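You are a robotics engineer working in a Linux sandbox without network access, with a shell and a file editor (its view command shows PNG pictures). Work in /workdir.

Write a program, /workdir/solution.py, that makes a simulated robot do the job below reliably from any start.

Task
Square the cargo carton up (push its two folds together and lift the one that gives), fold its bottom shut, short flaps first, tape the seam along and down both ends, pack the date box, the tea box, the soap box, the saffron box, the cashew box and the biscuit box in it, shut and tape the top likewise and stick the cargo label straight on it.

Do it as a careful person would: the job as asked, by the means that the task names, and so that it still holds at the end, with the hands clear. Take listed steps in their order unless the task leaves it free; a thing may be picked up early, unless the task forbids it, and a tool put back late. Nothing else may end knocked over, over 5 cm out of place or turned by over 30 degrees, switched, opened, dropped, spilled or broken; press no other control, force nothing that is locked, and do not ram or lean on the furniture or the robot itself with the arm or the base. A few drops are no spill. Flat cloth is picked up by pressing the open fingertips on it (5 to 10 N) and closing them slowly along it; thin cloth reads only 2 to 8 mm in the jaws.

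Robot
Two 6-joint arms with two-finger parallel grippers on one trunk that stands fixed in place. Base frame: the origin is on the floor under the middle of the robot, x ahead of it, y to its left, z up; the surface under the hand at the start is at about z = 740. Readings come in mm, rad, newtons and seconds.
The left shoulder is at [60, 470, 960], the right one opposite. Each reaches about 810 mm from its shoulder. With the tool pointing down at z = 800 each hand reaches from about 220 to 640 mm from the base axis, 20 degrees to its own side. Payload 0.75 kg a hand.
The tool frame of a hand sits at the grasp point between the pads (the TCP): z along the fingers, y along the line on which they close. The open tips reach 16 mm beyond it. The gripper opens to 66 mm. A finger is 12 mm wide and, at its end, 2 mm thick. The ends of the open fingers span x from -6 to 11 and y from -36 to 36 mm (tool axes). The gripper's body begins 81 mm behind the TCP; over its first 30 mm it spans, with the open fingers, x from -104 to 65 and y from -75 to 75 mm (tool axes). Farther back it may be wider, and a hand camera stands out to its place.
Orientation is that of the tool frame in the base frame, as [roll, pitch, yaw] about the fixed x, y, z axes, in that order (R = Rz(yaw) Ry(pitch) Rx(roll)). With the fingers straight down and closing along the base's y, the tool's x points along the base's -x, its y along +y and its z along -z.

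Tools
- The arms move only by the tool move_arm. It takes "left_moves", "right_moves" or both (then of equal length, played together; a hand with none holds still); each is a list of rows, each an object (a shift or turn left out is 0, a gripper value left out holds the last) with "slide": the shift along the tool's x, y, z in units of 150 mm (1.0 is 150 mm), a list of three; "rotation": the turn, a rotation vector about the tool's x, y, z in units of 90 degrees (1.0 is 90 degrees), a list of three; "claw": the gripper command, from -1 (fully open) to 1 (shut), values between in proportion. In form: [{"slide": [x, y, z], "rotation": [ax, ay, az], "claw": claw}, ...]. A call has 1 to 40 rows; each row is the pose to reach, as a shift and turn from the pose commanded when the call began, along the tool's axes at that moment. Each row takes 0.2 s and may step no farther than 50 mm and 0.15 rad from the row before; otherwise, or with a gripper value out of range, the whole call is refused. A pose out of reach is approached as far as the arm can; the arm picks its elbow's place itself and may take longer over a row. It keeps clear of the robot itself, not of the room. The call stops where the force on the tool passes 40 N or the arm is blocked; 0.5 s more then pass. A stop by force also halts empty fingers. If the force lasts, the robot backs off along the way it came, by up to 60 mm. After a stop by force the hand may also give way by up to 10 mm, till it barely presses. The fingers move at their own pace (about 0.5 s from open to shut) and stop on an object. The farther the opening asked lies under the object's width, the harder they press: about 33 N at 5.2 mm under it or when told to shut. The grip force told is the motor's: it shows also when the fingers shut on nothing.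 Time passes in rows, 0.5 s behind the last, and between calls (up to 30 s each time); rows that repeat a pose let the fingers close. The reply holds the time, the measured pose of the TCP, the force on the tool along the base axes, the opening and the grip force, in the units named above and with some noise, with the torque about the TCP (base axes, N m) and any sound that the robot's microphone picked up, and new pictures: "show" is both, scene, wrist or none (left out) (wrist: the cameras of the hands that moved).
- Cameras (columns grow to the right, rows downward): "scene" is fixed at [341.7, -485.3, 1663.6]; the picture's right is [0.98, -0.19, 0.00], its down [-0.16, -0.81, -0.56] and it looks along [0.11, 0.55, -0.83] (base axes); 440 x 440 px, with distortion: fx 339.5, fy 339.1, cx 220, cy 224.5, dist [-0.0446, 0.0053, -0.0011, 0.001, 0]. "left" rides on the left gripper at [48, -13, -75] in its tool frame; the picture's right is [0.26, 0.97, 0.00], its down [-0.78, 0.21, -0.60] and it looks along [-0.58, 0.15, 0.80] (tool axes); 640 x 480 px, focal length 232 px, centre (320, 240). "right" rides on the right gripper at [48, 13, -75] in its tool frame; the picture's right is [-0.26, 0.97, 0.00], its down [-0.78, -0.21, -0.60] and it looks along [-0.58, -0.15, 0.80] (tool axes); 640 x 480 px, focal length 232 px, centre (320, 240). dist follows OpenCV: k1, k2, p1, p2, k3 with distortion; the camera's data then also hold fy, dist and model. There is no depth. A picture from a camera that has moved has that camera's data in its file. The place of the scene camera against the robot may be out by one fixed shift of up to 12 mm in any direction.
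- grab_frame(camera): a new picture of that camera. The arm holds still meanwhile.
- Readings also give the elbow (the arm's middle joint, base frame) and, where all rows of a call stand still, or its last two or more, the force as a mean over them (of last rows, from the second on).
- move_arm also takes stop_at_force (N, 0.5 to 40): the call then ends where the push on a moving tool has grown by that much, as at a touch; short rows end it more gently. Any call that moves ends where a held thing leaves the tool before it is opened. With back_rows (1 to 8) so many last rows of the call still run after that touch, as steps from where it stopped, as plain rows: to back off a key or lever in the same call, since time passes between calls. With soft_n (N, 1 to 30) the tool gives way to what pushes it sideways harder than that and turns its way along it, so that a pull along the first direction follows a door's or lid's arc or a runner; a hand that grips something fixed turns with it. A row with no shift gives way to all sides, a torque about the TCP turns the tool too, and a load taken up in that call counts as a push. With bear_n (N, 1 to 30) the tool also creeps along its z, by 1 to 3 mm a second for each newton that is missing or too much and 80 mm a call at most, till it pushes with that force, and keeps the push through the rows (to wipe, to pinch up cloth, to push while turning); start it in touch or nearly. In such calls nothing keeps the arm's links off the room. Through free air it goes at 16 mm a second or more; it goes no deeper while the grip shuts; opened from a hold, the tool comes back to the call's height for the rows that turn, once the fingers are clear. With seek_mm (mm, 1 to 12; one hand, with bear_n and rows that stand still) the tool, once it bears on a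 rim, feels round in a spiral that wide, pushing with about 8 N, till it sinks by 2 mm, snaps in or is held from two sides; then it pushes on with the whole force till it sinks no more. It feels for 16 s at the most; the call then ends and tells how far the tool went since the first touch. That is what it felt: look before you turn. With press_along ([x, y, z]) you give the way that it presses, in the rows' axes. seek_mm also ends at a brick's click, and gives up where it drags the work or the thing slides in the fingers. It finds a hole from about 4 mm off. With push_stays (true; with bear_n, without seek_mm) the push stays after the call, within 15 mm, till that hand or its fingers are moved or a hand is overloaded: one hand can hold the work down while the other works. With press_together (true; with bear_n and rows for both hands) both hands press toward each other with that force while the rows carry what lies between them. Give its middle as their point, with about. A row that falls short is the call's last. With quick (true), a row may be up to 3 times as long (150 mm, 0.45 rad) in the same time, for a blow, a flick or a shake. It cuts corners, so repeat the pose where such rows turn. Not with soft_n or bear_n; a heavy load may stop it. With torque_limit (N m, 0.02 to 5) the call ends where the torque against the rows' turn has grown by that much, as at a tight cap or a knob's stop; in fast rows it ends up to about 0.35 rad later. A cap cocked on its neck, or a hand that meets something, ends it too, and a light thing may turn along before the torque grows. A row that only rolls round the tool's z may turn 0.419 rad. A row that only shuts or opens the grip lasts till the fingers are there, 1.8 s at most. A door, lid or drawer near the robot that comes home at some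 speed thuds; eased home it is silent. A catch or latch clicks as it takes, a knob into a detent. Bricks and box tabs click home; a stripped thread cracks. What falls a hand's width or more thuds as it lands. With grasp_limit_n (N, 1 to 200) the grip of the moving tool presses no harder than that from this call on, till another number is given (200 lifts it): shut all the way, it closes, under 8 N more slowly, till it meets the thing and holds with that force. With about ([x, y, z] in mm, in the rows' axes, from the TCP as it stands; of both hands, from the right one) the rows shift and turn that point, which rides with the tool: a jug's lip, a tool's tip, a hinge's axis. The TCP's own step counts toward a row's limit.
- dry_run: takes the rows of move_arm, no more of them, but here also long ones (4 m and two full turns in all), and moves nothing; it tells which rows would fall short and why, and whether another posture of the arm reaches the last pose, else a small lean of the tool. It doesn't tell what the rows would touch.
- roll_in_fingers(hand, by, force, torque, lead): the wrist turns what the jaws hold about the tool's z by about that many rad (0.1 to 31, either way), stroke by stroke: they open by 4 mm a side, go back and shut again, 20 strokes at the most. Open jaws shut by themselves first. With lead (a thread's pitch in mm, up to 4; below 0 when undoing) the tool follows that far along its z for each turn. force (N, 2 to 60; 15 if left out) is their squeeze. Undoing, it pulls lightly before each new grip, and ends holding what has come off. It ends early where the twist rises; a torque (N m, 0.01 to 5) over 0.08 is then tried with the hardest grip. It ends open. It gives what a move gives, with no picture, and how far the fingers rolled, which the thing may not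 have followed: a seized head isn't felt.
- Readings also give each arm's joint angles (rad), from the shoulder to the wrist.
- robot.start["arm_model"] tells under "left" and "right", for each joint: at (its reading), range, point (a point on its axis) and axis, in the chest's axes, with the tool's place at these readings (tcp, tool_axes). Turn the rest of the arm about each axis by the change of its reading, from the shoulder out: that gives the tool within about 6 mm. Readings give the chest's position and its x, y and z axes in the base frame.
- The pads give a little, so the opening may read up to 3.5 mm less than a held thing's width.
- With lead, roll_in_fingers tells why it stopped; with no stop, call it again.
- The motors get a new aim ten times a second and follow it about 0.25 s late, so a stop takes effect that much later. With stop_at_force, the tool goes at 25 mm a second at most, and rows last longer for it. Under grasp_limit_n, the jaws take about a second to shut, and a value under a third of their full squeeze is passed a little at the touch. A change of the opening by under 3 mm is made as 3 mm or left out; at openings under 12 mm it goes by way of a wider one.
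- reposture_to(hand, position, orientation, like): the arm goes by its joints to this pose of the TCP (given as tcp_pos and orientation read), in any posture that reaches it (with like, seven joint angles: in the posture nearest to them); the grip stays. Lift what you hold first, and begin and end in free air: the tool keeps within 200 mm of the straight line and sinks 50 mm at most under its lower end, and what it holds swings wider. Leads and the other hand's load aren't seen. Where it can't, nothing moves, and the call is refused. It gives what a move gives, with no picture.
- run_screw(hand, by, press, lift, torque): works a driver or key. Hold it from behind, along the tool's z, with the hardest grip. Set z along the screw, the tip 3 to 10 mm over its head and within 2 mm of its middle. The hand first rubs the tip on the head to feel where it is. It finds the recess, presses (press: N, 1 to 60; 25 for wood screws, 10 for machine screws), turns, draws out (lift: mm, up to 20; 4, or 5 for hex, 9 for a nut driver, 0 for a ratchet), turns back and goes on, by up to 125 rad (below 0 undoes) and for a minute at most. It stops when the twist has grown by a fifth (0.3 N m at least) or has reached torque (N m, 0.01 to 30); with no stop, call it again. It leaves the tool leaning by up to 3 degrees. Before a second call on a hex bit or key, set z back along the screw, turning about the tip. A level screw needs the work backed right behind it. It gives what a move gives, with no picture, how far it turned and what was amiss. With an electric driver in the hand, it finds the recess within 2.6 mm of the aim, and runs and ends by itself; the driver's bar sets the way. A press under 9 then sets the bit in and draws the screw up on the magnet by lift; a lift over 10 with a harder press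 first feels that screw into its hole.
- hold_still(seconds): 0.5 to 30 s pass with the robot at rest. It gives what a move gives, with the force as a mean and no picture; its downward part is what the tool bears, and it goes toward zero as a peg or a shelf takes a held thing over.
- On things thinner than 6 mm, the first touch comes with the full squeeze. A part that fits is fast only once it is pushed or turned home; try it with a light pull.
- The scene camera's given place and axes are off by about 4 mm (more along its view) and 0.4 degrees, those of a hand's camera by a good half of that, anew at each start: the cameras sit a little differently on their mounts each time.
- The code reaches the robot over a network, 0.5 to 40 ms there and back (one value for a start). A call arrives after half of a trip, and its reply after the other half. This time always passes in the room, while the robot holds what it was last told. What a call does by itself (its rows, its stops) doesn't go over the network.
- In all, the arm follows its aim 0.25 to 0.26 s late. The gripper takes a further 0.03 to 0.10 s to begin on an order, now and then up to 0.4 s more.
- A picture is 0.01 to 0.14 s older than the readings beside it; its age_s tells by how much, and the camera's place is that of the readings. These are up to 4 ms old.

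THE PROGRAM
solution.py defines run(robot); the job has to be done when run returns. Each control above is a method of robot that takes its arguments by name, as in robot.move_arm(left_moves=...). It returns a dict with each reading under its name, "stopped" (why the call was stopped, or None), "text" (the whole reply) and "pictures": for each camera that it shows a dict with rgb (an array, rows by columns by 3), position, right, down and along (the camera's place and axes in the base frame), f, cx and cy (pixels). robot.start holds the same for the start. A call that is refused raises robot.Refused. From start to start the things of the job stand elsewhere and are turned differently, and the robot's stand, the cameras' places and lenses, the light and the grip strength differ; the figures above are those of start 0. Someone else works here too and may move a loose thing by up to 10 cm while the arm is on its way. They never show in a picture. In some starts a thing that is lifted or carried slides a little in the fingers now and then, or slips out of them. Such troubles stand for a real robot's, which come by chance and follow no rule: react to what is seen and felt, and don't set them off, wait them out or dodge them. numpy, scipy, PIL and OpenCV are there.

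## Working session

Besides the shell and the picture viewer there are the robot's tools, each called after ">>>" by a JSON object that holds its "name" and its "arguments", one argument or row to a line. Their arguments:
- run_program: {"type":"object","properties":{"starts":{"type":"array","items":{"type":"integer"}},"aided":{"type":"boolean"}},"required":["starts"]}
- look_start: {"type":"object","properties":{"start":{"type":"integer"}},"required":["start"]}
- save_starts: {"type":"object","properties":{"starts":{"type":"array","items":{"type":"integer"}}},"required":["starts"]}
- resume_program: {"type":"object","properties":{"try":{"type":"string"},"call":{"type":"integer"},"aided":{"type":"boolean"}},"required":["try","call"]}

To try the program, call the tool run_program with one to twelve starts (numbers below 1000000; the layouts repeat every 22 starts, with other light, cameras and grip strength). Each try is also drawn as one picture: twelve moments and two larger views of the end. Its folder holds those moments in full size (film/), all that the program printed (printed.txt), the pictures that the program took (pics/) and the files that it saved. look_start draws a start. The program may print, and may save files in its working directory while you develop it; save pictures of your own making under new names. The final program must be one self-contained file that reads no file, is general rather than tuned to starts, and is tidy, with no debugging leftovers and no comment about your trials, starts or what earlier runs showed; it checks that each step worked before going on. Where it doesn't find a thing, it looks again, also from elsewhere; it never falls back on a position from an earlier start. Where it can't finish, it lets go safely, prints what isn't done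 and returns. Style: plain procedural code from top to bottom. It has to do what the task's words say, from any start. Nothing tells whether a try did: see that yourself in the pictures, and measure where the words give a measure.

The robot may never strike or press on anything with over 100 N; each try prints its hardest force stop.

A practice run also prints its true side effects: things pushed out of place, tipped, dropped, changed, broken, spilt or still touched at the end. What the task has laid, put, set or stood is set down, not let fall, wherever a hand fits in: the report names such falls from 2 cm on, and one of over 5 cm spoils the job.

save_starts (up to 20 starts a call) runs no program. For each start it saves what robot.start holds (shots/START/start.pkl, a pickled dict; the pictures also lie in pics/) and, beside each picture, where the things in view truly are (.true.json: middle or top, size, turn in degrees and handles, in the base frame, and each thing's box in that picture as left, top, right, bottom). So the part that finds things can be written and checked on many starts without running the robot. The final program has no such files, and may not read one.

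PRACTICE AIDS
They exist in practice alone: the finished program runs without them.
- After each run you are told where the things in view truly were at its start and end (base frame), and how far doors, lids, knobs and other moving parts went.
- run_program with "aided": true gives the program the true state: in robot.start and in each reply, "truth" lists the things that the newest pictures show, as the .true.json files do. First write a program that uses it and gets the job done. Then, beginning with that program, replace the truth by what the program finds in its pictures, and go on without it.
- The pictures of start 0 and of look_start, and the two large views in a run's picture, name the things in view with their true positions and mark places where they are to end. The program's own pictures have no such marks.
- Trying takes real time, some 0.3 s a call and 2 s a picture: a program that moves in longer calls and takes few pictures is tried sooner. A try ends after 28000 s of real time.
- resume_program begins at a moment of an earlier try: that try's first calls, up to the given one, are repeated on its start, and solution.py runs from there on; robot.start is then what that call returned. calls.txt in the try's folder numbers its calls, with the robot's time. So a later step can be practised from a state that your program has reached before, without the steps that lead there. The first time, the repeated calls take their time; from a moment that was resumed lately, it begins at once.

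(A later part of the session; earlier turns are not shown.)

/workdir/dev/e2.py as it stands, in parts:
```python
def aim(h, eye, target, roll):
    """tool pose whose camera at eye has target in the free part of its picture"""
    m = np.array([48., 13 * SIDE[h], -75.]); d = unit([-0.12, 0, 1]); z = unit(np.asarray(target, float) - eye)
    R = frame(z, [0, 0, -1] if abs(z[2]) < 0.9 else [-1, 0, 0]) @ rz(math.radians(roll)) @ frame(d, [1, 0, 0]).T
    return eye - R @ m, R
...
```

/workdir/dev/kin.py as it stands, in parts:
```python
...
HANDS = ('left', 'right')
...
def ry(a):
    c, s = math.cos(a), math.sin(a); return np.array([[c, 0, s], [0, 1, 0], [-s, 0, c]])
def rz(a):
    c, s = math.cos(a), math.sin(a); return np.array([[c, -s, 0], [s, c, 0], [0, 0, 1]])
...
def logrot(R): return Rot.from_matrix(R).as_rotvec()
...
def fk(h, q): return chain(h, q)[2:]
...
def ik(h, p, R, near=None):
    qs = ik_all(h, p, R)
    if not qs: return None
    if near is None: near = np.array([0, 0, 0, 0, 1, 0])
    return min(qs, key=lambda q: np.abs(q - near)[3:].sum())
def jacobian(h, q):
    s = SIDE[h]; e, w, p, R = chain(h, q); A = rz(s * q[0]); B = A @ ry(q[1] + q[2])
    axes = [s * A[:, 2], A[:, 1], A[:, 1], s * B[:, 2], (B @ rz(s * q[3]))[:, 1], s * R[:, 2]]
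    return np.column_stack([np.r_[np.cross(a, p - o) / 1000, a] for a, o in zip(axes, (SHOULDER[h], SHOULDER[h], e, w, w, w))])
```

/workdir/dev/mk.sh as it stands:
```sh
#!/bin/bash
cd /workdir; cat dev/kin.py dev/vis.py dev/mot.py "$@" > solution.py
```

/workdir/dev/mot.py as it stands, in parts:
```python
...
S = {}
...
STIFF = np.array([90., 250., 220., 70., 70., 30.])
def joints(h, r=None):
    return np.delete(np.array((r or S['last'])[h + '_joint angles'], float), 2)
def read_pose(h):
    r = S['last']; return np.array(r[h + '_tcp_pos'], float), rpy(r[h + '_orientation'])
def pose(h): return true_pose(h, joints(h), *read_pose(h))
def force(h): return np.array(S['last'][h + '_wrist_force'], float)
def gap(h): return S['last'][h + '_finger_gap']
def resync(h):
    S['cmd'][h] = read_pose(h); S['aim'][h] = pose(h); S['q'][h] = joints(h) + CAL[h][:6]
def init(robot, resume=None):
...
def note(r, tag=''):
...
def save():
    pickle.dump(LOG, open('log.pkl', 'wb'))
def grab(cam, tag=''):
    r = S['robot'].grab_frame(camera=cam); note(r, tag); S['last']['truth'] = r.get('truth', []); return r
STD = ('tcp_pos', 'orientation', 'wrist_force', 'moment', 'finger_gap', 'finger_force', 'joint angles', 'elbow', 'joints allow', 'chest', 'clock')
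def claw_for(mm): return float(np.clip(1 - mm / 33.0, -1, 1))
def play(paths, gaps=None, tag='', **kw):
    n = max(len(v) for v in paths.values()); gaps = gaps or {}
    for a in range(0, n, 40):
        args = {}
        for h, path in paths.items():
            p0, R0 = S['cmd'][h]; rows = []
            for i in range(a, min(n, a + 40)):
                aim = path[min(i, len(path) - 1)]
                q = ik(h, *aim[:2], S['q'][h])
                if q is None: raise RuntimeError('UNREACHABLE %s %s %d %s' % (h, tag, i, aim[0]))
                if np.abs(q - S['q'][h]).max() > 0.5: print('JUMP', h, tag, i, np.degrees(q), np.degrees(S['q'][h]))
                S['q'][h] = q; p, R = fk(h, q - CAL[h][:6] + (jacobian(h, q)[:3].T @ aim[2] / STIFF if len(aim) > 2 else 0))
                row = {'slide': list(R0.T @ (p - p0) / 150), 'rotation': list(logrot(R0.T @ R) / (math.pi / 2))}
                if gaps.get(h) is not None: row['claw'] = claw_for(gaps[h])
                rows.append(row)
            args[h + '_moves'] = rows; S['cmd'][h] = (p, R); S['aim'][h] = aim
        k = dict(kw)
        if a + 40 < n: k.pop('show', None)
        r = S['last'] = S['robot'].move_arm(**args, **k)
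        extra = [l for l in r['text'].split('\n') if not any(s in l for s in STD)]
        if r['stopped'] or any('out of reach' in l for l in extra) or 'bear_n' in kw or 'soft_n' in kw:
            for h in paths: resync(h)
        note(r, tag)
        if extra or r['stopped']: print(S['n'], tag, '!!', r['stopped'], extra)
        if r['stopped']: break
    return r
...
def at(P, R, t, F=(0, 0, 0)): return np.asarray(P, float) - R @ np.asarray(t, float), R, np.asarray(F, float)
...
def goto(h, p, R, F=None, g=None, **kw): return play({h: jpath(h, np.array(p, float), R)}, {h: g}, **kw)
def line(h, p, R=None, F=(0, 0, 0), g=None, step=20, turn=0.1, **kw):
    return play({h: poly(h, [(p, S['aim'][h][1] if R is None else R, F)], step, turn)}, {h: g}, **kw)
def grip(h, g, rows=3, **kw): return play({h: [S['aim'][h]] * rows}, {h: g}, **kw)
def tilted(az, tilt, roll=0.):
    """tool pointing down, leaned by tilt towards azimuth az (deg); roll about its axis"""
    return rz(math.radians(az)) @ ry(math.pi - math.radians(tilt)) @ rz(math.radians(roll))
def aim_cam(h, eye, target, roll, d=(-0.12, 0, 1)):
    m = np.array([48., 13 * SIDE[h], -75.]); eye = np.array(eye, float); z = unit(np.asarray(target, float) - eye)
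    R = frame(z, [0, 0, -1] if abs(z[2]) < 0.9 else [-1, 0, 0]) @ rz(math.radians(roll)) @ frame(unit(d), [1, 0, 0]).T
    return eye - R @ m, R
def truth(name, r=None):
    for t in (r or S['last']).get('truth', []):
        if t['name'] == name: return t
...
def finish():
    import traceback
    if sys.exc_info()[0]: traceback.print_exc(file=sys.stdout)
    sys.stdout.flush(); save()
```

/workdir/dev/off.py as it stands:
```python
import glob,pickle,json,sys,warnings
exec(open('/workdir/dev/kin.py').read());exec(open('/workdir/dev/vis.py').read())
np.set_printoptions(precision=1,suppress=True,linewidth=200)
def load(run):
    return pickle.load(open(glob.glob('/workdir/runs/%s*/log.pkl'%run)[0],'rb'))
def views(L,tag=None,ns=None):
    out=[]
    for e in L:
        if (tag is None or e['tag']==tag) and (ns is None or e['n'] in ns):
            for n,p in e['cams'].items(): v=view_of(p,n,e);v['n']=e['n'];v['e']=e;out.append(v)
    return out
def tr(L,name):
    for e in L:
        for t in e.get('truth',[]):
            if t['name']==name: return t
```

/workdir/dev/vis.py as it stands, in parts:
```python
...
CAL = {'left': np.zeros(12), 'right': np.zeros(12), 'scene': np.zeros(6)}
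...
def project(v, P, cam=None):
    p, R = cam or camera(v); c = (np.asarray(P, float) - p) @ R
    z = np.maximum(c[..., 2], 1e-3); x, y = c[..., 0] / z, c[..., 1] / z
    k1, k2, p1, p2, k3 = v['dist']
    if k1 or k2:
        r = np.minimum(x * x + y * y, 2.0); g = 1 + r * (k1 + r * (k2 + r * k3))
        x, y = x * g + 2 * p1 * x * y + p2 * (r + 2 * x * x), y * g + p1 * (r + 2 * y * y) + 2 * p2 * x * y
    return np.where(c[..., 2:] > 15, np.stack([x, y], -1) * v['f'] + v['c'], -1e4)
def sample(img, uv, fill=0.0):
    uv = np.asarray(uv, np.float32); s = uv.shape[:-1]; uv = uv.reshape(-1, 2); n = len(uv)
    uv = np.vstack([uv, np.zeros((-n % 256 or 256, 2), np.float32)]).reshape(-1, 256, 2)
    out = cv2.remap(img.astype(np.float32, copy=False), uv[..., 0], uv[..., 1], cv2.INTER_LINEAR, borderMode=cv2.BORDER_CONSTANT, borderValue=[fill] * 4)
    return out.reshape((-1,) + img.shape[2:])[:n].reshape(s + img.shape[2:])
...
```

View /workdir/v.png

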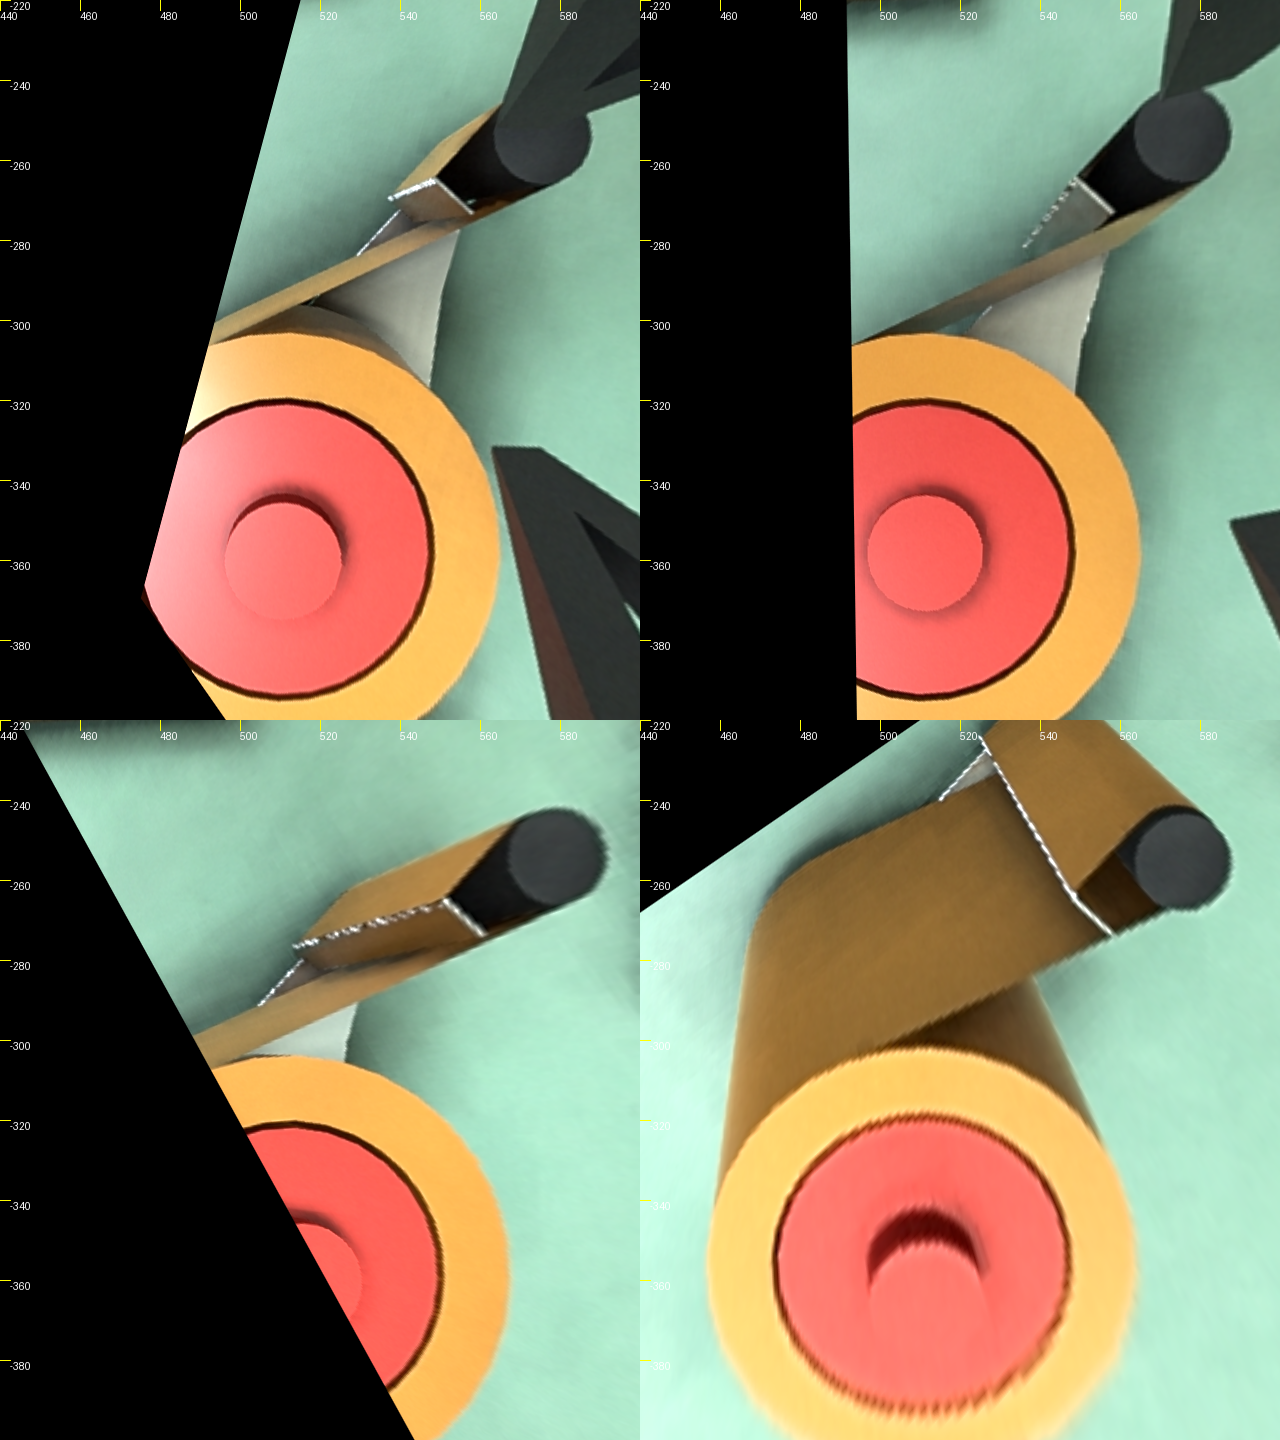

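```bash
cd /workdir; cat > dev/t.py <<'E'
exec(open('/workdir/dev/off.py').read())
from PIL import Image, ImageDraw
L=load('014'); CAL.update(L[1]['cal'])
V=views(L,'gun')
ims=[]
for n,z in ((13,782),(16,782),(4,782),(13,742),(16,742),(4,742)):
    v=[v for v in V if v['n']==n][0]
    s=3
    gx,gy=np.meshgrid(np.arange(440,600,1/s),np.arange(-380,-580,-1/s))
    P=np.stack([gx,gy,gx*0+z],-1)
    im=Image.fromarray(np.clip(sample(v['rgb'],project(v,P))*1.3,0,255).astype(np.uint8)); d=ImageDraw.Draw(im)
    for x in range(440,600,20): d.line([((x-440)*s,0),((x-440)*s,10)],fill=(255,255,0)); d.text(((x-440)*s,10),str(x))
    for y in range(-380,-580,-20): d.line([(0,(-380-y)*s),(10,(-380-y)*s)],fill=(255,255,0)); d.text((10,(-380-y)*s),str(y))
    ims.append(im)
W=Image.new('RGB',(480*3,600*2))
for k,i in enumerate(ims): W.paste(i,(k%3*480,k//3*600))
W.save('/workdir/v.png')
E
python3 dev/t.py
```

```text
(no output)
```

View /workdir/v.png

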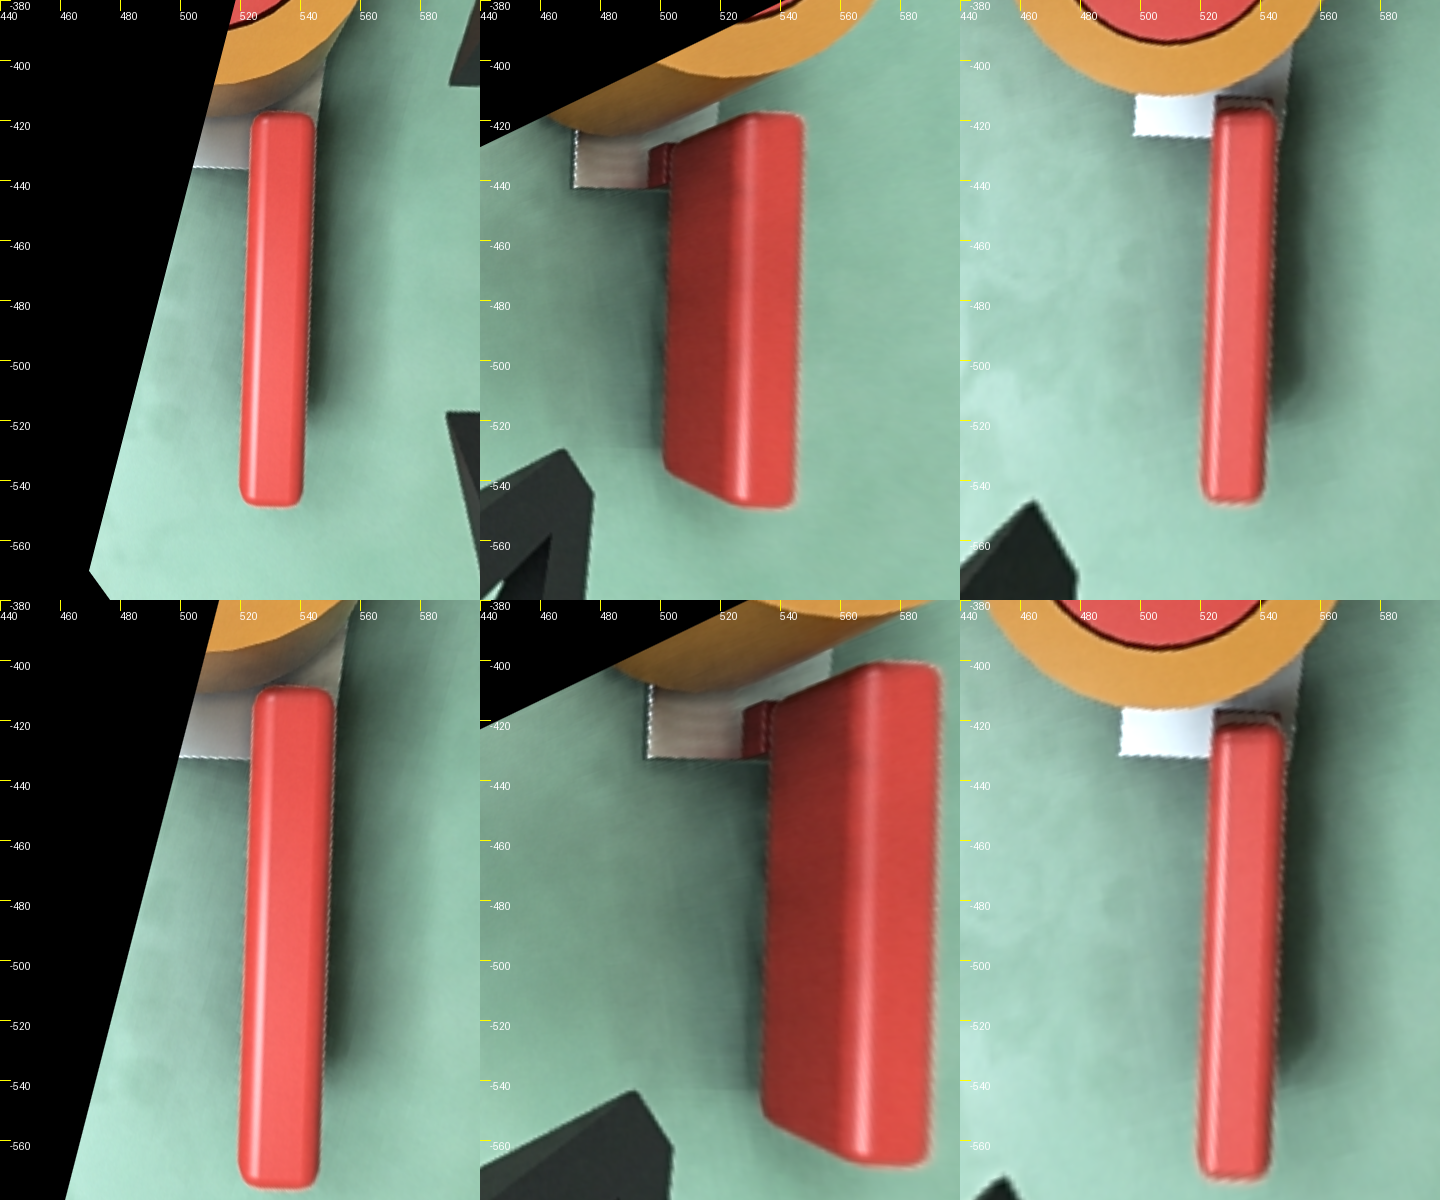

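```bash
cd /workdir; cat > dev/t.py <<'E'
exec(open('/workdir/dev/off.py').read())
np.set_printoptions(precision=2,suppress=True,linewidth=200)
for run in ('005_start0','005_start18'):
  L=load(run)
  for h in HANDS:
    prev=None;rows=[]
    for e in L:
        if 'clock' not in e: continue
        q=np.delete(np.array(e[h+'_joint angles']),2)
        c=e['cmd'][h] if 'cmd' in e else None
        if c is None: continue
        qc=ik(h,c[0],c[1],q)
        if qc is None: continue
        if prev is not None and np.abs(qc-prev).max()>0.01: rows.append((qc,qc-prev,q-qc))
        prev=qc
    print(run,h,len(rows))
    for qc,d,er in rows: print(np.degrees(qc).round(),np.degrees(d).round(),np.degrees(er))
E
python3 dev/t.py
```

```text
005_start0 left 17
[ -2. -21. 123.   0.  78.  -2.] [ -8. -17.  30.   0. -14.  -8.] [-0.02  0.26 -0.61  0.29  0.31  0.09]
[  2.   9. 113.  61.  61. -84.] [  4.  30. -10.  61. -17. -82.] [-0.33 -0.58  0.58 -0.73 -0.17  0.64]
[ 18.  -5. 120.  52.  50. -54.] [ 16. -14.   7. -10. -12.  30.] [-0.26  0.59 -0.43 -0.28  0.33 -0.5 ]
[ 72.  20.  66. -24.  83. -69.] [ 55.  25. -54. -76.  34. -14.] [ 0.13 -0.07  1.02 -0.54  0.02  0.46]
[  8.  40.  52.  49. 100. 114.] [-65.  20. -15.  73.  17. 183.] [ 0.11  0.28 -0.59 -0.45  0.27  0.02]
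[ 79.  -9. 120. 139. -49. 139.] [  71.  -49.   68.   91. -149.   25.] [-0.09  0.94  0.15 -1.46 -0.02  0.32]
[ 56. -32. 130.  24.  21. -45.] [ -23.  -24.   10. -116.   70. -183.] [ 0.79  0.51 -0.01 -1.98 -0.05  1.6 ]
[ 50. -38. 133.  -5.  38. -90.] [ -6.  -6.   2. -29.  17. -46.] [ 0.9   0.04  0.3  -1.58 -0.15  1.26]
[ 70.  36.  43. -28.  99. 162.] [ 20.  75. -90. -23.  61. 253.] [-0.1   0.4   0.3  -0.54  0.11 -0.51]
[ 42. -12.  99.   5.  60.  -3.] [ -28.  -48.   56.   33.  -39. -165.] [ 0.65  0.77 -0.24 -1.12  0.32  1.08]
[ 47. -19. 128.  -6.  32.  32.] [  5.  -7.  29. -11. -28.  35.] [-0.09  0.8  -0.54 -1.03  0.58  0.11]
[ 13.  15.  72.  34.  89. -38.] [-34.  34. -55.  39.  57. -69.] [ 0.15 -0.28  0.49 -0.89 -0.11  0.35]
[ 69.  23.  78. -28.  67.  44.] [ 56.   8.   6. -62. -22.  82.] [ 0.09  0.18 -0.18 -0.2   0.76 -0.57]
[  8.  34.  46.  40. 101. 140.] [-62.  10. -32.  68.  34.  96.] [ 0.13  0.35 -0.77 -0.68  0.55 -0.02]
[  8.  11. 111.  58.  58.   5.] [   0.  -23.   65.   18.  -43. -136.] [-0.02  0.98 -0.35 -0.19  0.07  0.28]
[  29.   53.   28.   30.   92. -156.] [  22.   42.  -83.  -28.   34. -161.] [-0.25  0.75 -1.36 -0.56  1.08  0.98]
[ -2. -21. 123.   0.  78.  -2.] [-32. -74.  95. -30. -14. 154.] [ 0.21  0.26 -0.49  0.4   0.14 -0.59]
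005_start0 right 16
[ -2. -21. 123.   0.  78.  -2.] [-68. -64.  77.  -0. -15. -67.] [-0.71  0.38  0.48  1.32 -0.37 -0.99]
[  64.    1.  133.  -95.   20. -102.] [ 66.  23.   9. -95. -58. -99.] [-0.26 -0.86 -0.01 -0.78 -0.01  1.47]
[  12.   20.   87. -134.  -78. -143.] [-52.  18. -46. -39. -98. -41.] [-0.38 -0.45  1.18  1.19  0.12 -0.5 ]
[  11.  -34.  120. -143.  -68.   80.] [ -1. -54.  34.  -9.   9. 224.] [-1.68 -0.38  0.63  1.79 -0.73 -2.27]
[  33.   54.   29. -163.  -89.  155.] [ 22.  87. -92. -20. -21.  74.] [-0.22  0.04 -0.05  0.81 -0.34 -0.37]
[  23.   -0.  129. -107.  -36.   69.] [-10. -54. 100.  56.  53. -85.] [ 0.11  0.68 -0.07  1.16 -0.85 -1.18]
[ 63.  11.  84. -13.  60.  67.] [ 40.  12. -45.  95.  96.  -2.] [-0.23 -0.83  0.85  0.15 -0.3  -0.11]
[  14.   21.   71.   44.   85. -170.] [ -49.   10.  -13.   57.   25. -237.] [-0.37 -0.55  1.3   0.74 -0.02 -0.27]
[  1. -35. 135.  50.  63. -43.] [-13. -57.  64.   5. -22. 127.] [-1.33  0.24  0.28  1.38  1.26 -1.85]
[  83.    8.   94.  -40.   69. -135.] [ 83.  44. -41. -90.   7. -92.] [ 0.19 -1.    1.18 -0.2  -0.03  1.14]
[ 73.   2. 130. -85.  32.  -2.] [-11.  -6.  37. -45. -37. 133.] [ 0.17 -0.05  0.09 -0.37 -0.08  0.14]
[  83.   18.  109.  -65.   50. -109.] [  11.   16.  -21.   20.   18. -107.] [-0.12 -0.78  0.6  -0.2   0.21  0.77]
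[   4.   30.   64. -127.  -90.  -62.] [ -79.   12.  -45.  -62. -140.   47.] [-0.42 -0.23  1.38  1.21  0.22 -0.86]
[ 75.  15. 106. -57.  46.  17.] [ 70. -15.  42.  71. 136.  79.] [ 0.07  0.44  0.34 -0.71 -0.33  0.67]
[ 30.  -3. 136. -97. -26. -58.] [-44. -18.  30. -40. -72. -75.] [ 0.13  0.33 -0.06  1.64 -0.39 -0.62]
[ -2. -21. 123.   0.  78.  -2.] [-33. -19. -13.  97. 104.  56.] [-0.94  0.2   1.28  1.09 -0.66 -1.8 ]
005_start18 left 19
[ -2. -21. 123.   0.  78.  -2.] [-23. -15.  15.   0.  -1. -23.] [ 0.21  0.6  -0.49  0.17  0.2   0.27]
[  2.  11. 110.  59.  69. -88.] [  4.  32. -13.  59. -10. -86.] [-0.28 -0.46  0.62 -0.51  0.27  0.38]
[ 18.  -3. 118.  52.  57. -62.] [ 16. -13.   8.  -7. -11.  26.] [-0.27  0.94 -0.65 -0.07  0.58 -0.43]
[ 70.  20.  65. -15.  84. -72.] [ 53.  22. -53. -67.  26.  -9.] [ 0.11  0.05  0.63 -0.17  0.23  0.23]
[  7.  45.  45.  52. 108. 113.] [-63.  25. -20.  67.  24. 185.] [ 0.07  0.57 -0.8  -0.04  0.53  0.11]
[ 77. -13. 124. 150. -42. 117.] [  69.  -58.   79.   98. -150.    4.] [-0.07  0.79 -0.01 -1.56  0.16  0.45]
[  50.  -35.  132. -115.  -41.   75.] [ -27.  -22.    8. -265.    1.  -42.] [ 0.37  0.24 -0.21 -0.31 -0.06  0.09]
[  45.  -40.  133. -168.  -40.   67.] [ -5.  -4.   2. -53.   0.  -8.] [ 0.17 -0.01 -0.09  0.38 -0.28 -0.04]
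[  41.  -10.   97. -168.  -63.  164.] [ -4.  29. -36.  -0. -22.  97.] [ 0.69 -0.29  0.83 -0.47 -0.07 -0.28]
[  44.  -16.  122. -170.  -38. -128.] [   3.   -5.   24.   -1.   24. -292.] [-0.24  0.55 -0.25 -0.53 -0.26  0.47]
[  45.  -16.  125. -170.  -35. -172.] [  0.  -1.   4.  -0.   4. -44.] [-0.04  0.53 -0.26 -0.57 -0.44  0.4 ]
[  19.   11.   79. -148.  -85.   83.] [-26.  28. -46.  22. -50. 256.] [ 0.32 -0.19  0.41 -0.57 -0.15 -0.31]
[  13.   17.   70. -143.  -95.  135.] [ -5.   6.  -9.   4. -10.  51.] [ 0.24  0.09 -0.1  -0.3  -0.36 -0.03]
[ 68.  25.  76. -18.  66.  24.] [  55.    8.    6.  126.  161. -110.] [ 0.09  0.05 -0.45 -0.83 -0.06  0.49]
[  7.  39.  38.  45. 110. 137.] [-61.  15. -38.  63.  44. 113.] [-0.04  0.53 -0.7   0.13  0.46  0.09]
[  8.  15. 105.  55.  68.  -1.] [   2.  -24.   68.   10.  -42. -138.] [-0.3   1.26 -0.88 -0.24  0.62  0.37]
[ 72.   5. 122. -63.  28. -60.] [  64.  -10.   16. -118.  -40.  -59.] [-0.08  1.07 -0.14 -1.2   0.78  1.54]
[  15.    7.  103. -132.  -72.  -58.] [ -57.    2.  -19.  -69. -101.    2.] [ 0.03 -0.07  0.39  0.13  0.1  -0.15]
[ -2. -21. 123.   0.  78.  -2.] [-17. -28.  20. 132. 150.  56.] [-0.14  0.38 -0.32  0.17 -0.37 -1.11]
005_start18 right 17
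[ -2. -21. 123.   0.  78.  -2.] [-67. -60.  79.  -0. -21. -66.] [-0.71  0.49  0.31  1.38 -0.26 -1.34]
[  11.  -33.  119.   37.   73. -104.] [  13.  -11.   -4.   37.   -5. -102.] [-2.11 -0.1   1.46  1.44  0.71 -1.57]
[  23.    1.  126.   63.   43. -109.] [ 12.  34.   6.  26. -30.  -5.] [-0.6  -0.37 -0.08  0.92  0.93 -0.97]
[61.  8. 91. -5. 59. 95.] [ 38.   7. -35. -68.  16. 205.] [-0.44 -1.08  1.46  0.52 -0.71 -0.59]
[  2. -33. 133.  47.  66. -43.] [ -59.  -41.   42.   52.    7. -139.] [-0.99  0.23  0.32  1.25  0.73 -1.48]
[  83.   10.   89.  -33.   75. -134.] [ 81.  44. -45. -79.   9. -90.] [ 0.12 -0.94  1.25 -0.08 -0.32  0.79]
[ 71.   1. 130. -69.  27. -22.] [-12. -10.  41. -37. -48. 111.] [ 0.53  0.19 -0.24 -0.6   0.48  0.54]
[  83.   18.  106.  -52.   52. -117.] [ 12.  17. -24.  17.  25. -95.] [-0.25 -0.85  0.97 -0.65 -0.13  1.18]
[   4.   35.   55. -129. -100.  -65.] [ -79.   17.  -51.  -77. -152.   52.] [-0.36 -0.05  1.04  1.34  0.24 -0.67]
[ 73.  16. 103. -43.  47.   3.] [ 69. -19.  48.  85. 147.  68.] [-0.08  0.4  -0.12 -0.58 -0.39  0.08]
[  26.   -2.  133. -115.  -38.  -55.] [-47. -18.  30. -72. -85. -58.] [ 0.25  0.55 -0.11  1.81 -0.17 -0.69]
[ 69.  -0. 113. -34.  42. -89.] [ 44.   1. -20.  81.  81. -34.] [-0.12 -0.12  1.17 -0.86 -0.55  0.87]
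[ 76.   6. 111. -48.  46. -49.] [  7.   6.  -1. -14.   3.  41.] [-0.17 -0.91  1.11 -0.18 -0.17  0.09]
[  12.   50.   55. -128. -102.  -63.] [ -64.   44.  -56.  -80. -148.  -14.] [-0.1  -0.1   0.82  1.21  0.02 -0.24]
[  13.   40.   73. -135.  -92. -160.] [  1. -10.  18.  -6.  10. -97.] [-0.28  1.54 -0.4   0.73 -0.39  0.11]
[ -0. -12. 116. -20.  53. -26.] [-13. -52.  42. 115. 145. 134.] [-0.55  0.89  0.09  1.79 -0.85 -1.79]
[ -2. -21. 123.  -0.  78.  -2.] [-2. -9.  7. 20. 25. 23.] [-0.59  0.6   0.19  0.97 -0.49 -1.8 ]
```

```bash
cd /workdir; python3 - <<'E'
s=open('dev/mot.py').read()
s=s.replace("S['cmd'][h] = read_pose(h); S['aim'][h] = pose(h); S['q'][h] = joints(h) + CAL[h][:6]","S['cmd'][h] = read_pose(h); S['aim'][h] = pose(h) + (np.zeros(3),); S['q'][h] = joints(h) + CAL[h][:6]; S['v'][h] = np.zeros(6)")
s=s.replace("p, R = fk(h, q - CAL[h][:6] + (jac","p, R = fk(h, q - CAL[h][:6] + S['v'].get(h, 0) + (jac")
s+='''
def trim(*hands, n=3, tol=1.0, **kw):
    for k in range(n):
        if all(np.linalg.norm(pose(h)[0] - S['aim'][h][0]) < tol and np.linalg.norm(logrot(pose(h)[1].T @ S['aim'][h][1])) < 0.01 * tol for h in hands): break
        for h in hands: S['v'][h] = np.clip(S['v'].get(h, 0) + 0.9 * (S['q'][h] - CAL[h][:6] - joints(h)), -0.07, 0.07)
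        play({h: [S['aim'][h]] for h in hands}, **kw)
def swing(h, p, R, near=None, tag=''):
    q = ik(h, p, R, S['q'][h] if near is None else near)
    if q is None: raise RuntimeError('no ik %s %s' % (h, p))
    pc, Rc = fk(h, q - CAL[h][:6])
    r = S['last'] = S['robot'].reposture_to(hand=h, position=list(pc), orientation=list(Rot.from_matrix(Rc).as_euler('xyz')), like=list(np.insert(q - CAL[h][:6], 2, 0)))
    S['cmd'][h] = (pc, Rc); S['aim'][h] = (np.array(p, float), R, np.zeros(3)); S['q'][h] = q; S['v'][h] = np.zeros(6); note(r, tag)
    extra = [l for l in r['text'].split('\\n') if not any(s in l for s in STD)]
    if extra or r['stopped']: print(S['n'], tag, '!!', r['stopped'], extra)
    return r
def look(h, eye, target, tag='look', floor=800, d=(0.25, 0, -0.0)):
    best = None
    for roll in range(-180, 180, 15):
        p, R = aim_cam(h, eye, target, roll, d=(-0.12, 0, 1)); q = ik(h, p, R, S['q'][h])
        if q is None or abs(q[4]) < 0.25 or np.abs(q[3:]).max() > 2.9: continue
        s = np.abs(q - S['q'][h]).sum()
        if best is None or s < best[0]: best = (s, p, R)
    if best is None: print('no look', eye); return
    swing(h, *best[1:]); return grab(h, tag)
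'''
open('dev/mot.py','w').write(s)
E
cat > dev/e6.py <<'E'
def gs(tag=''):
    g=truth('red tape gun'); r=S['last']
    print(S['n'],tag,'tcp',pose('right')[0].round(),'d',(pose('right')[0]-S['aim']['right'][0]).round(1),'F',force('right'),'M',r['right_moment'],'gap',gap('right'),r['right_finger_force'],g and (g['centre'],g['yaw'],g['tilt'],g['size'],g['handles']))
def run(robot):
    init(robot)
    try:
        H=np.array([533,-483,769.]); G=rz(math.radians(88))
        swing('left',[300,400,1000],tilted(0,0))
        b=30
        R=G@tilted(0,b,0); print(R)
        p=H+G@[35,0,-2]
        swing('right',p-R[:,2]*90,R); grip('right',44,show='wrist');gs()
        line('right',p-R[:,2]*40); trim('right'); gs()
        line('right',p,step=10); trim('right',show='wrist'); gs()
        grip('right',0,4,show='both',tag='g'); gs()
        line('right',p+[0,0,20],step=5,show='wrist',tag='g');gs()
        line('right',p+[0,0,60],step=10,show='both',tag='g');gs()
        line('right',p+[0,0,160],step=10,show='both',tag='g');gs()
        grip('right',0,20,show='both',tag='g'); gs()
    finally: finish()
E
python3 -c "
exec(open('dev/kin.py').read())
R=rz(math.radians(0)) @ ry(math.pi - math.radians(30)); print(R)"; dev/mk.sh dev/e6.py
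```

```text
[[-0.8660254  0.         0.5      ]
 [ 0.         1.         0.       ]
 [-0.5        0.        -0.8660254]]
```

>>> {"name": "run_program", "arguments": {
  "starts": [18],
  "aided": true
}}

```text
start 18: the program ran to its end; ended at 24 s after 16 calls; force stops 0; side effects: parcel gun is still touched; picture: runs/015_start18/film.png
truly, at the start (base frame, mm): cargo carton middle [383.0, 102.0, 742.0], turned -86.0 degrees; date box middle [331.0, 334.0, 758.0], turned 96.0 degrees; cargo carton inside top [339.0, 99.0, 828.0], turned -86.0 degrees; tea box middle [611.0, 442.0, 760.0], turned 66.0 degrees; soap box middle [308.0, 450.0, 755.0], turned -153.0 degrees; saffron box middle [509.0, 342.0, 751.0], turned -74.0 degrees; cashew box middle [619.0, 307.0, 759.0], turned 99.0 degrees; biscuit box middle [452.0, 475.0, 757.0], turned -20.0 degrees; cargo label middle [292.0, -286.0, 815.0], turned -101.0 degrees; cargo carton back bottom flap middle [300.0, -74.0, 752.0], turned to 0.0 degrees (shut 90.0, open 0.0); cargo carton back wall middle [394.0, -68.0, 752.0], turned to 178.0 degrees (shut 90.0, open 0.0); cargo carton front bottom flap middle [289.0, 96.0, 742.0], turned to 0.0 degrees (shut 90.0, open 0.0); cargo carton left bottom flap middle [291.0, 131.0, 749.0], turned to 0.0 degrees (shut 90.0, open 0.0); cargo carton left wall middle [381.0, 137.0, 749.0], turned to 2.0 degrees (shut 90.0, open 0.0); cargo carton back top flap middle [488.0, -62.0, 752.0], turned to 0.0 degrees (shut 90.0, open 0.0); cargo carton front top flap middle [477.0, 108.0, 742.0], turned to 0.0 degrees (shut 90.0, open 0.0)
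truly, at the end (base frame, mm): cargo carton middle [383.0, 102.0, 742.0], turned -86.0 degrees; date box middle [331.0, 334.0, 758.0], turned 96.0 degrees; cargo carton inside top [339.0, 99.0, 828.0], turned -86.0 degrees; tea box middle [611.0, 442.0, 760.0], turned 66.0 degrees; soap box middle [308.0, 450.0, 755.0], turned -153.0 degrees; saffron box middle [509.0, 342.0, 751.0], turned -74.0 degrees; cashew box middle [619.0, 307.0, 759.0], turned 99.0 degrees; biscuit box middle [452.0, 475.0, 757.0], turned -20.0 degrees; cargo label middle [292.0, -286.0, 815.0], turned -101.0 degrees; red tape gun middle [521.0, -390.0, 908.0], turned 89.0 degrees; label feeder middle [318.0, -291.0, 777.0], turned -101.0 degrees; cargo carton left bottom flap middle [291.0, 131.0, 749.0], turned to 0.0 degrees (shut 90.0, open 0.0); cargo carton left wall middle [381.0, 137.0, 749.0], turned to 2.0 degrees (shut 90.0, open 0.0); cargo carton left top flap middle [471.0, 143.0, 749.0], turned to 0.0 degrees (shut 90.0, open 0.0); cargo carton front bottom flap middle [289.0, 96.0, 742.0], turned to 0.0 degrees (shut 90.0, open 0.0); cargo carton right wall middle [396.0, -103.0, 745.0], turned to 2.0 degrees (shut 90.0, open 0.0)
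truly, parts that move: cargo carton back bottom flap turns from 90 (shut) to 0 (open) degrees: 0 at the start, 0 to 0 on the way, 0 at the end; cargo carton back wall turns from 90 (shut) to 0 (open) degrees: 178 at the start, 178 to 178 on the way, 178 at the end; cargo carton front bottom flap turns from 90 (shut) to 0 (open) degrees: 0 at the start, 0 to 0 on the way, 0 at the end; cargo carton left bottom flap turns from 90 (shut) to 0 (open) degrees: 0 at the start, 0 to 0 on the way, 0 at the end; cargo carton left wall turns from 90 (shut) to 0 (open) degrees: 2 at the start, 2 to 2 on the way, 2 at the end; cargo carton back top flap turns from 90 (shut) to 0 (open) degrees: 0 at the start, 0 to 0 on the way, 0 at the end; cargo carton front top flap turns from 90 (shut) to 0 (open) degrees: 0 at the start, 0 to 0 on the way, 0 at the end; cargo carton left top flap turns from 90 (shut) to 0 (open) degrees: 0 at the start, 0 to 0 on the way, 0 at the end
[[-0.  -1.   0. ]
 [-0.9  0.   0.5]
 [-0.5  0.  -0.9]]
3  !! None ['left_mean force: [2.12, -1.19, 0.84]', 'right_mean force: [3.58, -0.94, -1.07]']
3  tcp [ 528. -491.  829.] d [ -4.6   2.  -16.2] F [ 3.8 -0.3 -1.7] M [-0.04, 0.04, -0.02] gap 44.1 0.0 ([526.0, -390.0, 769.0], 88.0, 0, [307.0, 125.0, 58.0], [[540.0, -484.0, 769.0]])
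7  tcp [ 533. -468.  798.] d [-1.   0.5 -3.5] F [ 1.3 -0.1 -1.2] M [0.02, 0.04, -0.02] gap 44.1 0.0 ([526.0, -390.0, 769.0], 88.0, 0, [307.0, 125.0, 58.0], [[540.0, -484.0, 769.0]])
11  tcp [ 532. -447.  764.] d [-2.7  1.5 -3. ] F [-1.9 -0.6  0.7] M [-0.02, -0.02, 0.01] gap 44.1 0.1 ([526.0, -390.0, 769.0], 88.0, 0, [307.0, 125.0, 58.0], [[540.0, -484.0, 769.0]])
12 g !! None ['left_mean force: [1.53, -0.78, 0.18]', 'right_mean force: [-2.22, 0.17, 0.4]']
12  tcp [ 532. -446.  764.] d [-2.5  1.6 -2.9] F [-2.2 -0.2 -0.1] M [0.06, 0.02, 0.04] gap 21.7 32.7 ([523.0, -390.0, 769.0], 88.0, 0, [307.0, 125.0, 58.0], [[537.0, -484.0, 769.0]])
13  tcp [ 530. -447.  772.] d [ -4.6   1.1 -15.2] F [ 3.4 -0.3 -5.9] M [-0.19, -0.19, -0.05] gap 21.7 32.6 ([521.0, -390.0, 775.0], 88.0, 2, [307.0, 125.0, 58.0], [[535.0, -484.0, 778.0]])
14  tcp [ 527. -447.  809.] d [ -7.3   1.  -17.9] F [ 1.6 -1.5 -7.3] M [-0.29, -0.04, -0.01] gap 21.7 32.9 ([518.0, -390.0, 809.0], 89.0, 6, [307.0, 125.0, 58.0], [[533.0, -483.0, 818.0]])
15  tcp [ 529. -447.  906.] d [ -4.8   0.9 -20.7] F [-0.1  0.2 -6.1] M [-0.3, -0.18, 0.02] gap 21.7 33.2 ([521.0, -390.0, 906.0], 89.0, 6, [307.0, 125.0, 58.0], [[536.0, -483.0, 915.0]])
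16 g !! None ['left_mean force: [1.19, -0.66, 0.08]', 'right_mean force: [0.5, -0.08, -6.3]']
16  tcp [ 530. -447.  908.] d [ -4.1   0.7 -18.9] F [ 0.4 -0.5 -6.5] M [-0.3, -0.18, -0.04] gap 21.7 33.4 ([521.0, -390.0, 908.0], 89.0, 6, [307.0, 125.0, 58.0], [[537.0, -484.0, 917.0]])
```

```bash
cd /workdir; cat > dev/gun.py <<'E'
def gs(tag=''):
    g=truth('red tape gun'); r=S['last']
    ex=[t for t in r.get('truth',[]) if 'tape' in t['name'] and 'gun' not in t['name']]
    ro=pose('right')[0]+pose('right')[1]@GUN['p'] if GUN else 0
    print(S['n'],tag,'roller',np.round(ro),'d',(pose('right')[0]-S['aim']['right'][0]).round(1),'F',force('right'),'gap',gap('right'),g and (g['centre'],g['yaw'],g['tilt'],g['handles']),ex)
GUN={}
def gun_pose(P,az,phi,F=(0,0,0)):
    t=rz(math.radians(az))[:,0]; z=np.array([0,0,1.]); f=math.radians(phi)
    h=math.cos(f)*t+math.sin(f)*z; u=-math.sin(f)*t+math.cos(f)*z
    G=np.column_stack([-h,u,np.cross(-h,u)]); R=G@GUN['R'].T
    return at(P,R,GUN['p'],F)
E
cat > dev/e7.py <<'E'
def run(robot):
    init(robot,('015',16))
    try:
        p,R=pose('right')
        G=rz(math.radians(88.5))@ry(math.radians(6)); H=np.array([537-5,-484,917.])
        GUN['R']=R.T@G; GUN['p']=R.T@(H+G@[230.4,-35,0]-p); print(GUN)
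        az=150; t=rz(math.radians(az))[:,0]; P0=np.array([470,-110,753.5+12])
        line('right',p+[0,0,80]); 
        swing('right',*gun_pose(P0+[0,0,120],az,70)[:2]); gs()
        look('left',[520,200,880],P0+[0,0,120]); gs()
        line('right',*gun_pose(P0+[0,0,30],az,70)); trim('right'); gs()
        look('left',[500,90,860],P0+[0,0,20]); gs()
        grab('right','look');grab('scene','look')
    finally: finish()
E
dev/mk.sh dev/gun.py dev/e7.py
```

```text
(no output)
```

>>> {"name": "resume_program", "arguments": {
  "try": "015_start18",
  "call": 16,
  "aided": true
}}

```text
start 18: the program crashed; ended at 30 s after 3 calls; force stops 0; side effects: parcel gun is still touched; picture: runs/016_start18/film.png
truly, at the start (base frame, mm): cargo carton middle [383.0, 102.0, 742.0], turned -86.0 degrees; date box middle [331.0, 334.0, 758.0], turned 96.0 degrees; cargo carton inside top [339.0, 99.0, 828.0], turned -86.0 degrees; tea box middle [611.0, 442.0, 760.0], turned 66.0 degrees; soap box middle [308.0, 450.0, 755.0], turned -153.0 degrees; saffron box middle [509.0, 342.0, 751.0], turned -74.0 degrees; cashew box middle [619.0, 307.0, 759.0], turned 99.0 degrees; biscuit box middle [452.0, 475.0, 757.0], turned -20.0 degrees; cargo label middle [292.0, -286.0, 815.0], turned -101.0 degrees; cargo carton back bottom flap middle [300.0, -74.0, 752.0], turned to 0.0 degrees (shut 90.0, open 0.0); cargo carton back wall middle [394.0, -68.0, 752.0], turned to 178.0 degrees (shut 90.0, open 0.0); cargo carton front bottom flap middle [289.0, 96.0, 742.0], turned to 0.0 degrees (shut 90.0, open 0.0); cargo carton left bottom flap middle [291.0, 131.0, 749.0], turned to 0.0 degrees (shut 90.0, open 0.0); cargo carton left wall middle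 [381.0, 137.0, 749.0], turned to 2.0 degrees (shut 90.0, open 0.0); cargo carton back top flap middle [488.0, -62.0, 752.0], turned to 0.0 degrees (shut 90.0, open 0.0); cargo carton front top flap middle [477.0, 108.0, 742.0], turned to 0.0 degrees (shut 90.0, open 0.0)
truly, at the end (base frame, mm): cargo carton middle [383.0, 102.0, 742.0], turned -86.0 degrees; date box middle [331.0, 334.0, 758.0], turned 96.0 degrees; cargo carton inside top [339.0, 99.0, 828.0], turned -86.0 degrees; tea box middle [611.0, 442.0, 760.0], turned 66.0 degrees; soap box middle [308.0, 450.0, 755.0], turned -153.0 degrees; saffron box middle [509.0, 342.0, 751.0], turned -74.0 degrees; cashew box middle [619.0, 307.0, 759.0], turned 99.0 degrees; biscuit box middle [452.0, 475.0, 757.0], turned -20.0 degrees; cargo label middle [292.0, -286.0, 815.0], turned -101.0 degrees; red tape gun middle [476.0, -113.0, 1006.0], turned -39.0 degrees; cargo carton back top flap middle [488.0, -62.0, 752.0], turned to 0.0 degrees (shut 90.0, open 0.0); cargo carton back wall middle [394.0, -68.0, 752.0], turned to 178.0 degrees (shut 90.0, open 0.0); cargo carton back bottom flap middle [300.0, -74.0, 752.0], turned to 0.0 degrees (shut 90.0, open 0.0); cargo carton left bottom flap middle [291.0, 131.0, 749.0], turned to 0.0 degrees (shut 90.0, open 0.0); label feeder middle [318.0, -291.0, 777.0], turned -101.0 degrees; cargo carton front top flap middle [477.0, 108.0, 742.0], turned to 0.0 degrees (shut 90.0, open 0.0)
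truly, parts that move: cargo carton back bottom flap turns from 90 (shut) to 0 (open) degrees: 0 at the start, 0 to 0 on the way, 0 at the end; cargo carton back wall turns from 90 (shut) to 0 (open) degrees: 178 at the start, 178 to 178 on the way, 178 at the end; cargo carton front bottom flap turns from 90 (shut) to 0 (open) degrees: 0 at the start, 0 to 0 on the way, 0 at the end; cargo carton left bottom flap turns from 90 (shut) to 0 (open) degrees: 0 at the start, 0 to 0 on the way, 0 at the end; cargo carton left wall turns from 90 (shut) to 0 (open) degrees: 2 at the start, 2 to 2 on the way, 2 at the end; cargo carton back top flap turns from 90 (shut) to 0 (open) degrees: 0 at the start, 0 to 0 on the way, 0 at the end; cargo carton front top flap turns from 90 (shut) to 0 (open) degrees: 0 at the start, 0 to 0 on the way, 0 at the end; cargo carton left top flap turns from 90 (shut) to 0 (open) degrees: 0 at the start, 0 to 0 on the way, 0 at the end
{'R': array([[-0.8,  0. , -0.6],
       [-0. ,  1. ,  0. ],
       [ 0.6,  0. , -0.8]]), 'p': array([-160.4,  -37.6,  107.6])}
18  roller [ 463. -120.  857.] d [  2.9  -1.5 -29. ] F [ 4.4  3.6 -3.2] gap 21.7 ([476.0, -113.0, 1006.0], -39.0, 87, [[439.0, -87.0, 1089.0]]) []
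Traceback (most recent call last):
  File "solution.py", line 346, in run
    look('left',[520,200,880],P0+[0,0,120]); gs()
    ~~~~^^^^^^^^^^^^^^^^^^^^^^^^^^^^^^^^^^^
  File "solution.py", line 325, in look
    swing(h, *best[1:]); return grab(h, tag)
    ~~~~~^^^^^^^^^^^^^^
  File "solution.py", line 312, in swing
    r = S['last'] = S['robot'].reposture_to(hand=h, position=list(pc), orientation=list(Rot.from_matrix(Rc).as_euler('xyz')), like=list(np.insert(q - CAL[h][:6], 2, 0)))
                    ~~~~~~~~~~~~~~~~~~~~~~~^^^^^^^^^^^^^^^^^^^^^^^^^^^^^^^^^^^^^^^^^^^^^^^^^^^^^^^^^^^^^^^^^^^^^^^^^^^^^^^^^^^^^^^^^^^^^^^^^^^^^^^^^^^^^^^^^^^^^^^^^^^^^^
Refused: it found no way there; nothing moved
Traceback (most recent call last):
  File "solution.py", line 346, in run
    look('left',[520,200,880],P0+[0,0,120]); gs()
    ~~~~^^^^^^^^^^^^^^^^^^^^^^^^^^^^^^^^^^^
  File "solution.py", line 325, in look
    swing(h, *best[1:]); return grab(h, tag)
    ~~~~~^^^^^^^^^^^^^^
  File "solution.py", line 312, in swing
    r = S['last'] = S['robot'].reposture_to(hand=h, position=list(pc), orientation=list(Rot.from_matrix(Rc).as_euler('xyz')), like=list(np.insert(q - CAL[h][:6], 2, 0)))
                    ~~~~~~~~~~~~~~~~~~~~~~~^^^^^^^^^^^^^^^^^^^^^^^^^^^^^^^^^^^^^^^^^^^^^^^^^^^^^^^^^^^^^^^^^^^^^^^^^^^^^^^^^^^^^^^^^^^^^^^^^^^^^^^^^^^^^^^^^^^^^^^^^^^^^^
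Refused: it found no way there; nothing moved
```

```bash
cd /workdir; python3 - <<'E'
s=open('dev/mot.py').read()
i=s.index("def look(h")
s=s[:i]+'''def look(h, eye, target, tag='look', floor=775):
    c = []
    for d in ((-0.12, 0, 1), (0.12, 0, 1)):
      for roll in range(-180, 180, 15):
        p, R = aim_cam(h, eye, target, roll, d=d); q = ik(h, p, R, S['q'][h])
        if q is None or abs(q[4]) < 0.25 or np.abs(q[3:]).max() > 2.9: continue
        if min((p + R @ np.array(t))[2] for t in ([0, 36, 16], [0, -36, 16], [-115, 0, -85], [0, 77, -81], [0, -77, -81], [65, 0, -68])) < floor: continue
        c.append((np.abs(q - S['q'][h]).sum() + 3 * (q[4] * S['q'][h][4] < 0), p, R, q))
    for s, p, R, q in sorted(c, key=lambda x: x[0])[:6]:
        try:
            if q[4] * S['q'][h][4] > 0: goto(h, p, R)
            else: swing(h, p, R)
            return grab(h, tag)
        except S['robot'].Refused as e: print('refused', e)
    print('no look', eye)
'''
s=s.replace("(jacobian(h, q)[:3].T @ aim[2] / STIFF if len(aim) > 2 else 0))","feed(h, q, aim))")
s=s.replace("def play(","""LOAD = {}
def feed(h, q, aim):
    w = np.r_[aim[2] if len(aim) > 2 else np.zeros(3), 0, 0, 0]
    if h in LOAD:
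        f = np.array([0, 0, LOAD[h][1]]); w = w + np.r_[f, np.cross(aim[1] @ LOAD[h][0] / 1000, f)]
    return jacobian(h, q).T @ w / STIFF
def play(""")
s=s.replace("pc, Rc = fk(h, q - CAL[h][:6])\n","pc, Rc = fk(h, q - CAL[h][:6] + feed(h, q, (p, R)))\n")
open('dev/mot.py','w').write(s)
s=open('dev/e7.py').read()
s=s.replace("print(GUN)","LOAD['right']=(R.T@(H+G@[110,5,0]-p),4.0)")
open('dev/e7.py','w').write(s)
E
dev/mk.sh dev/gun.py dev/e7.py
```

```text
(no output)
```

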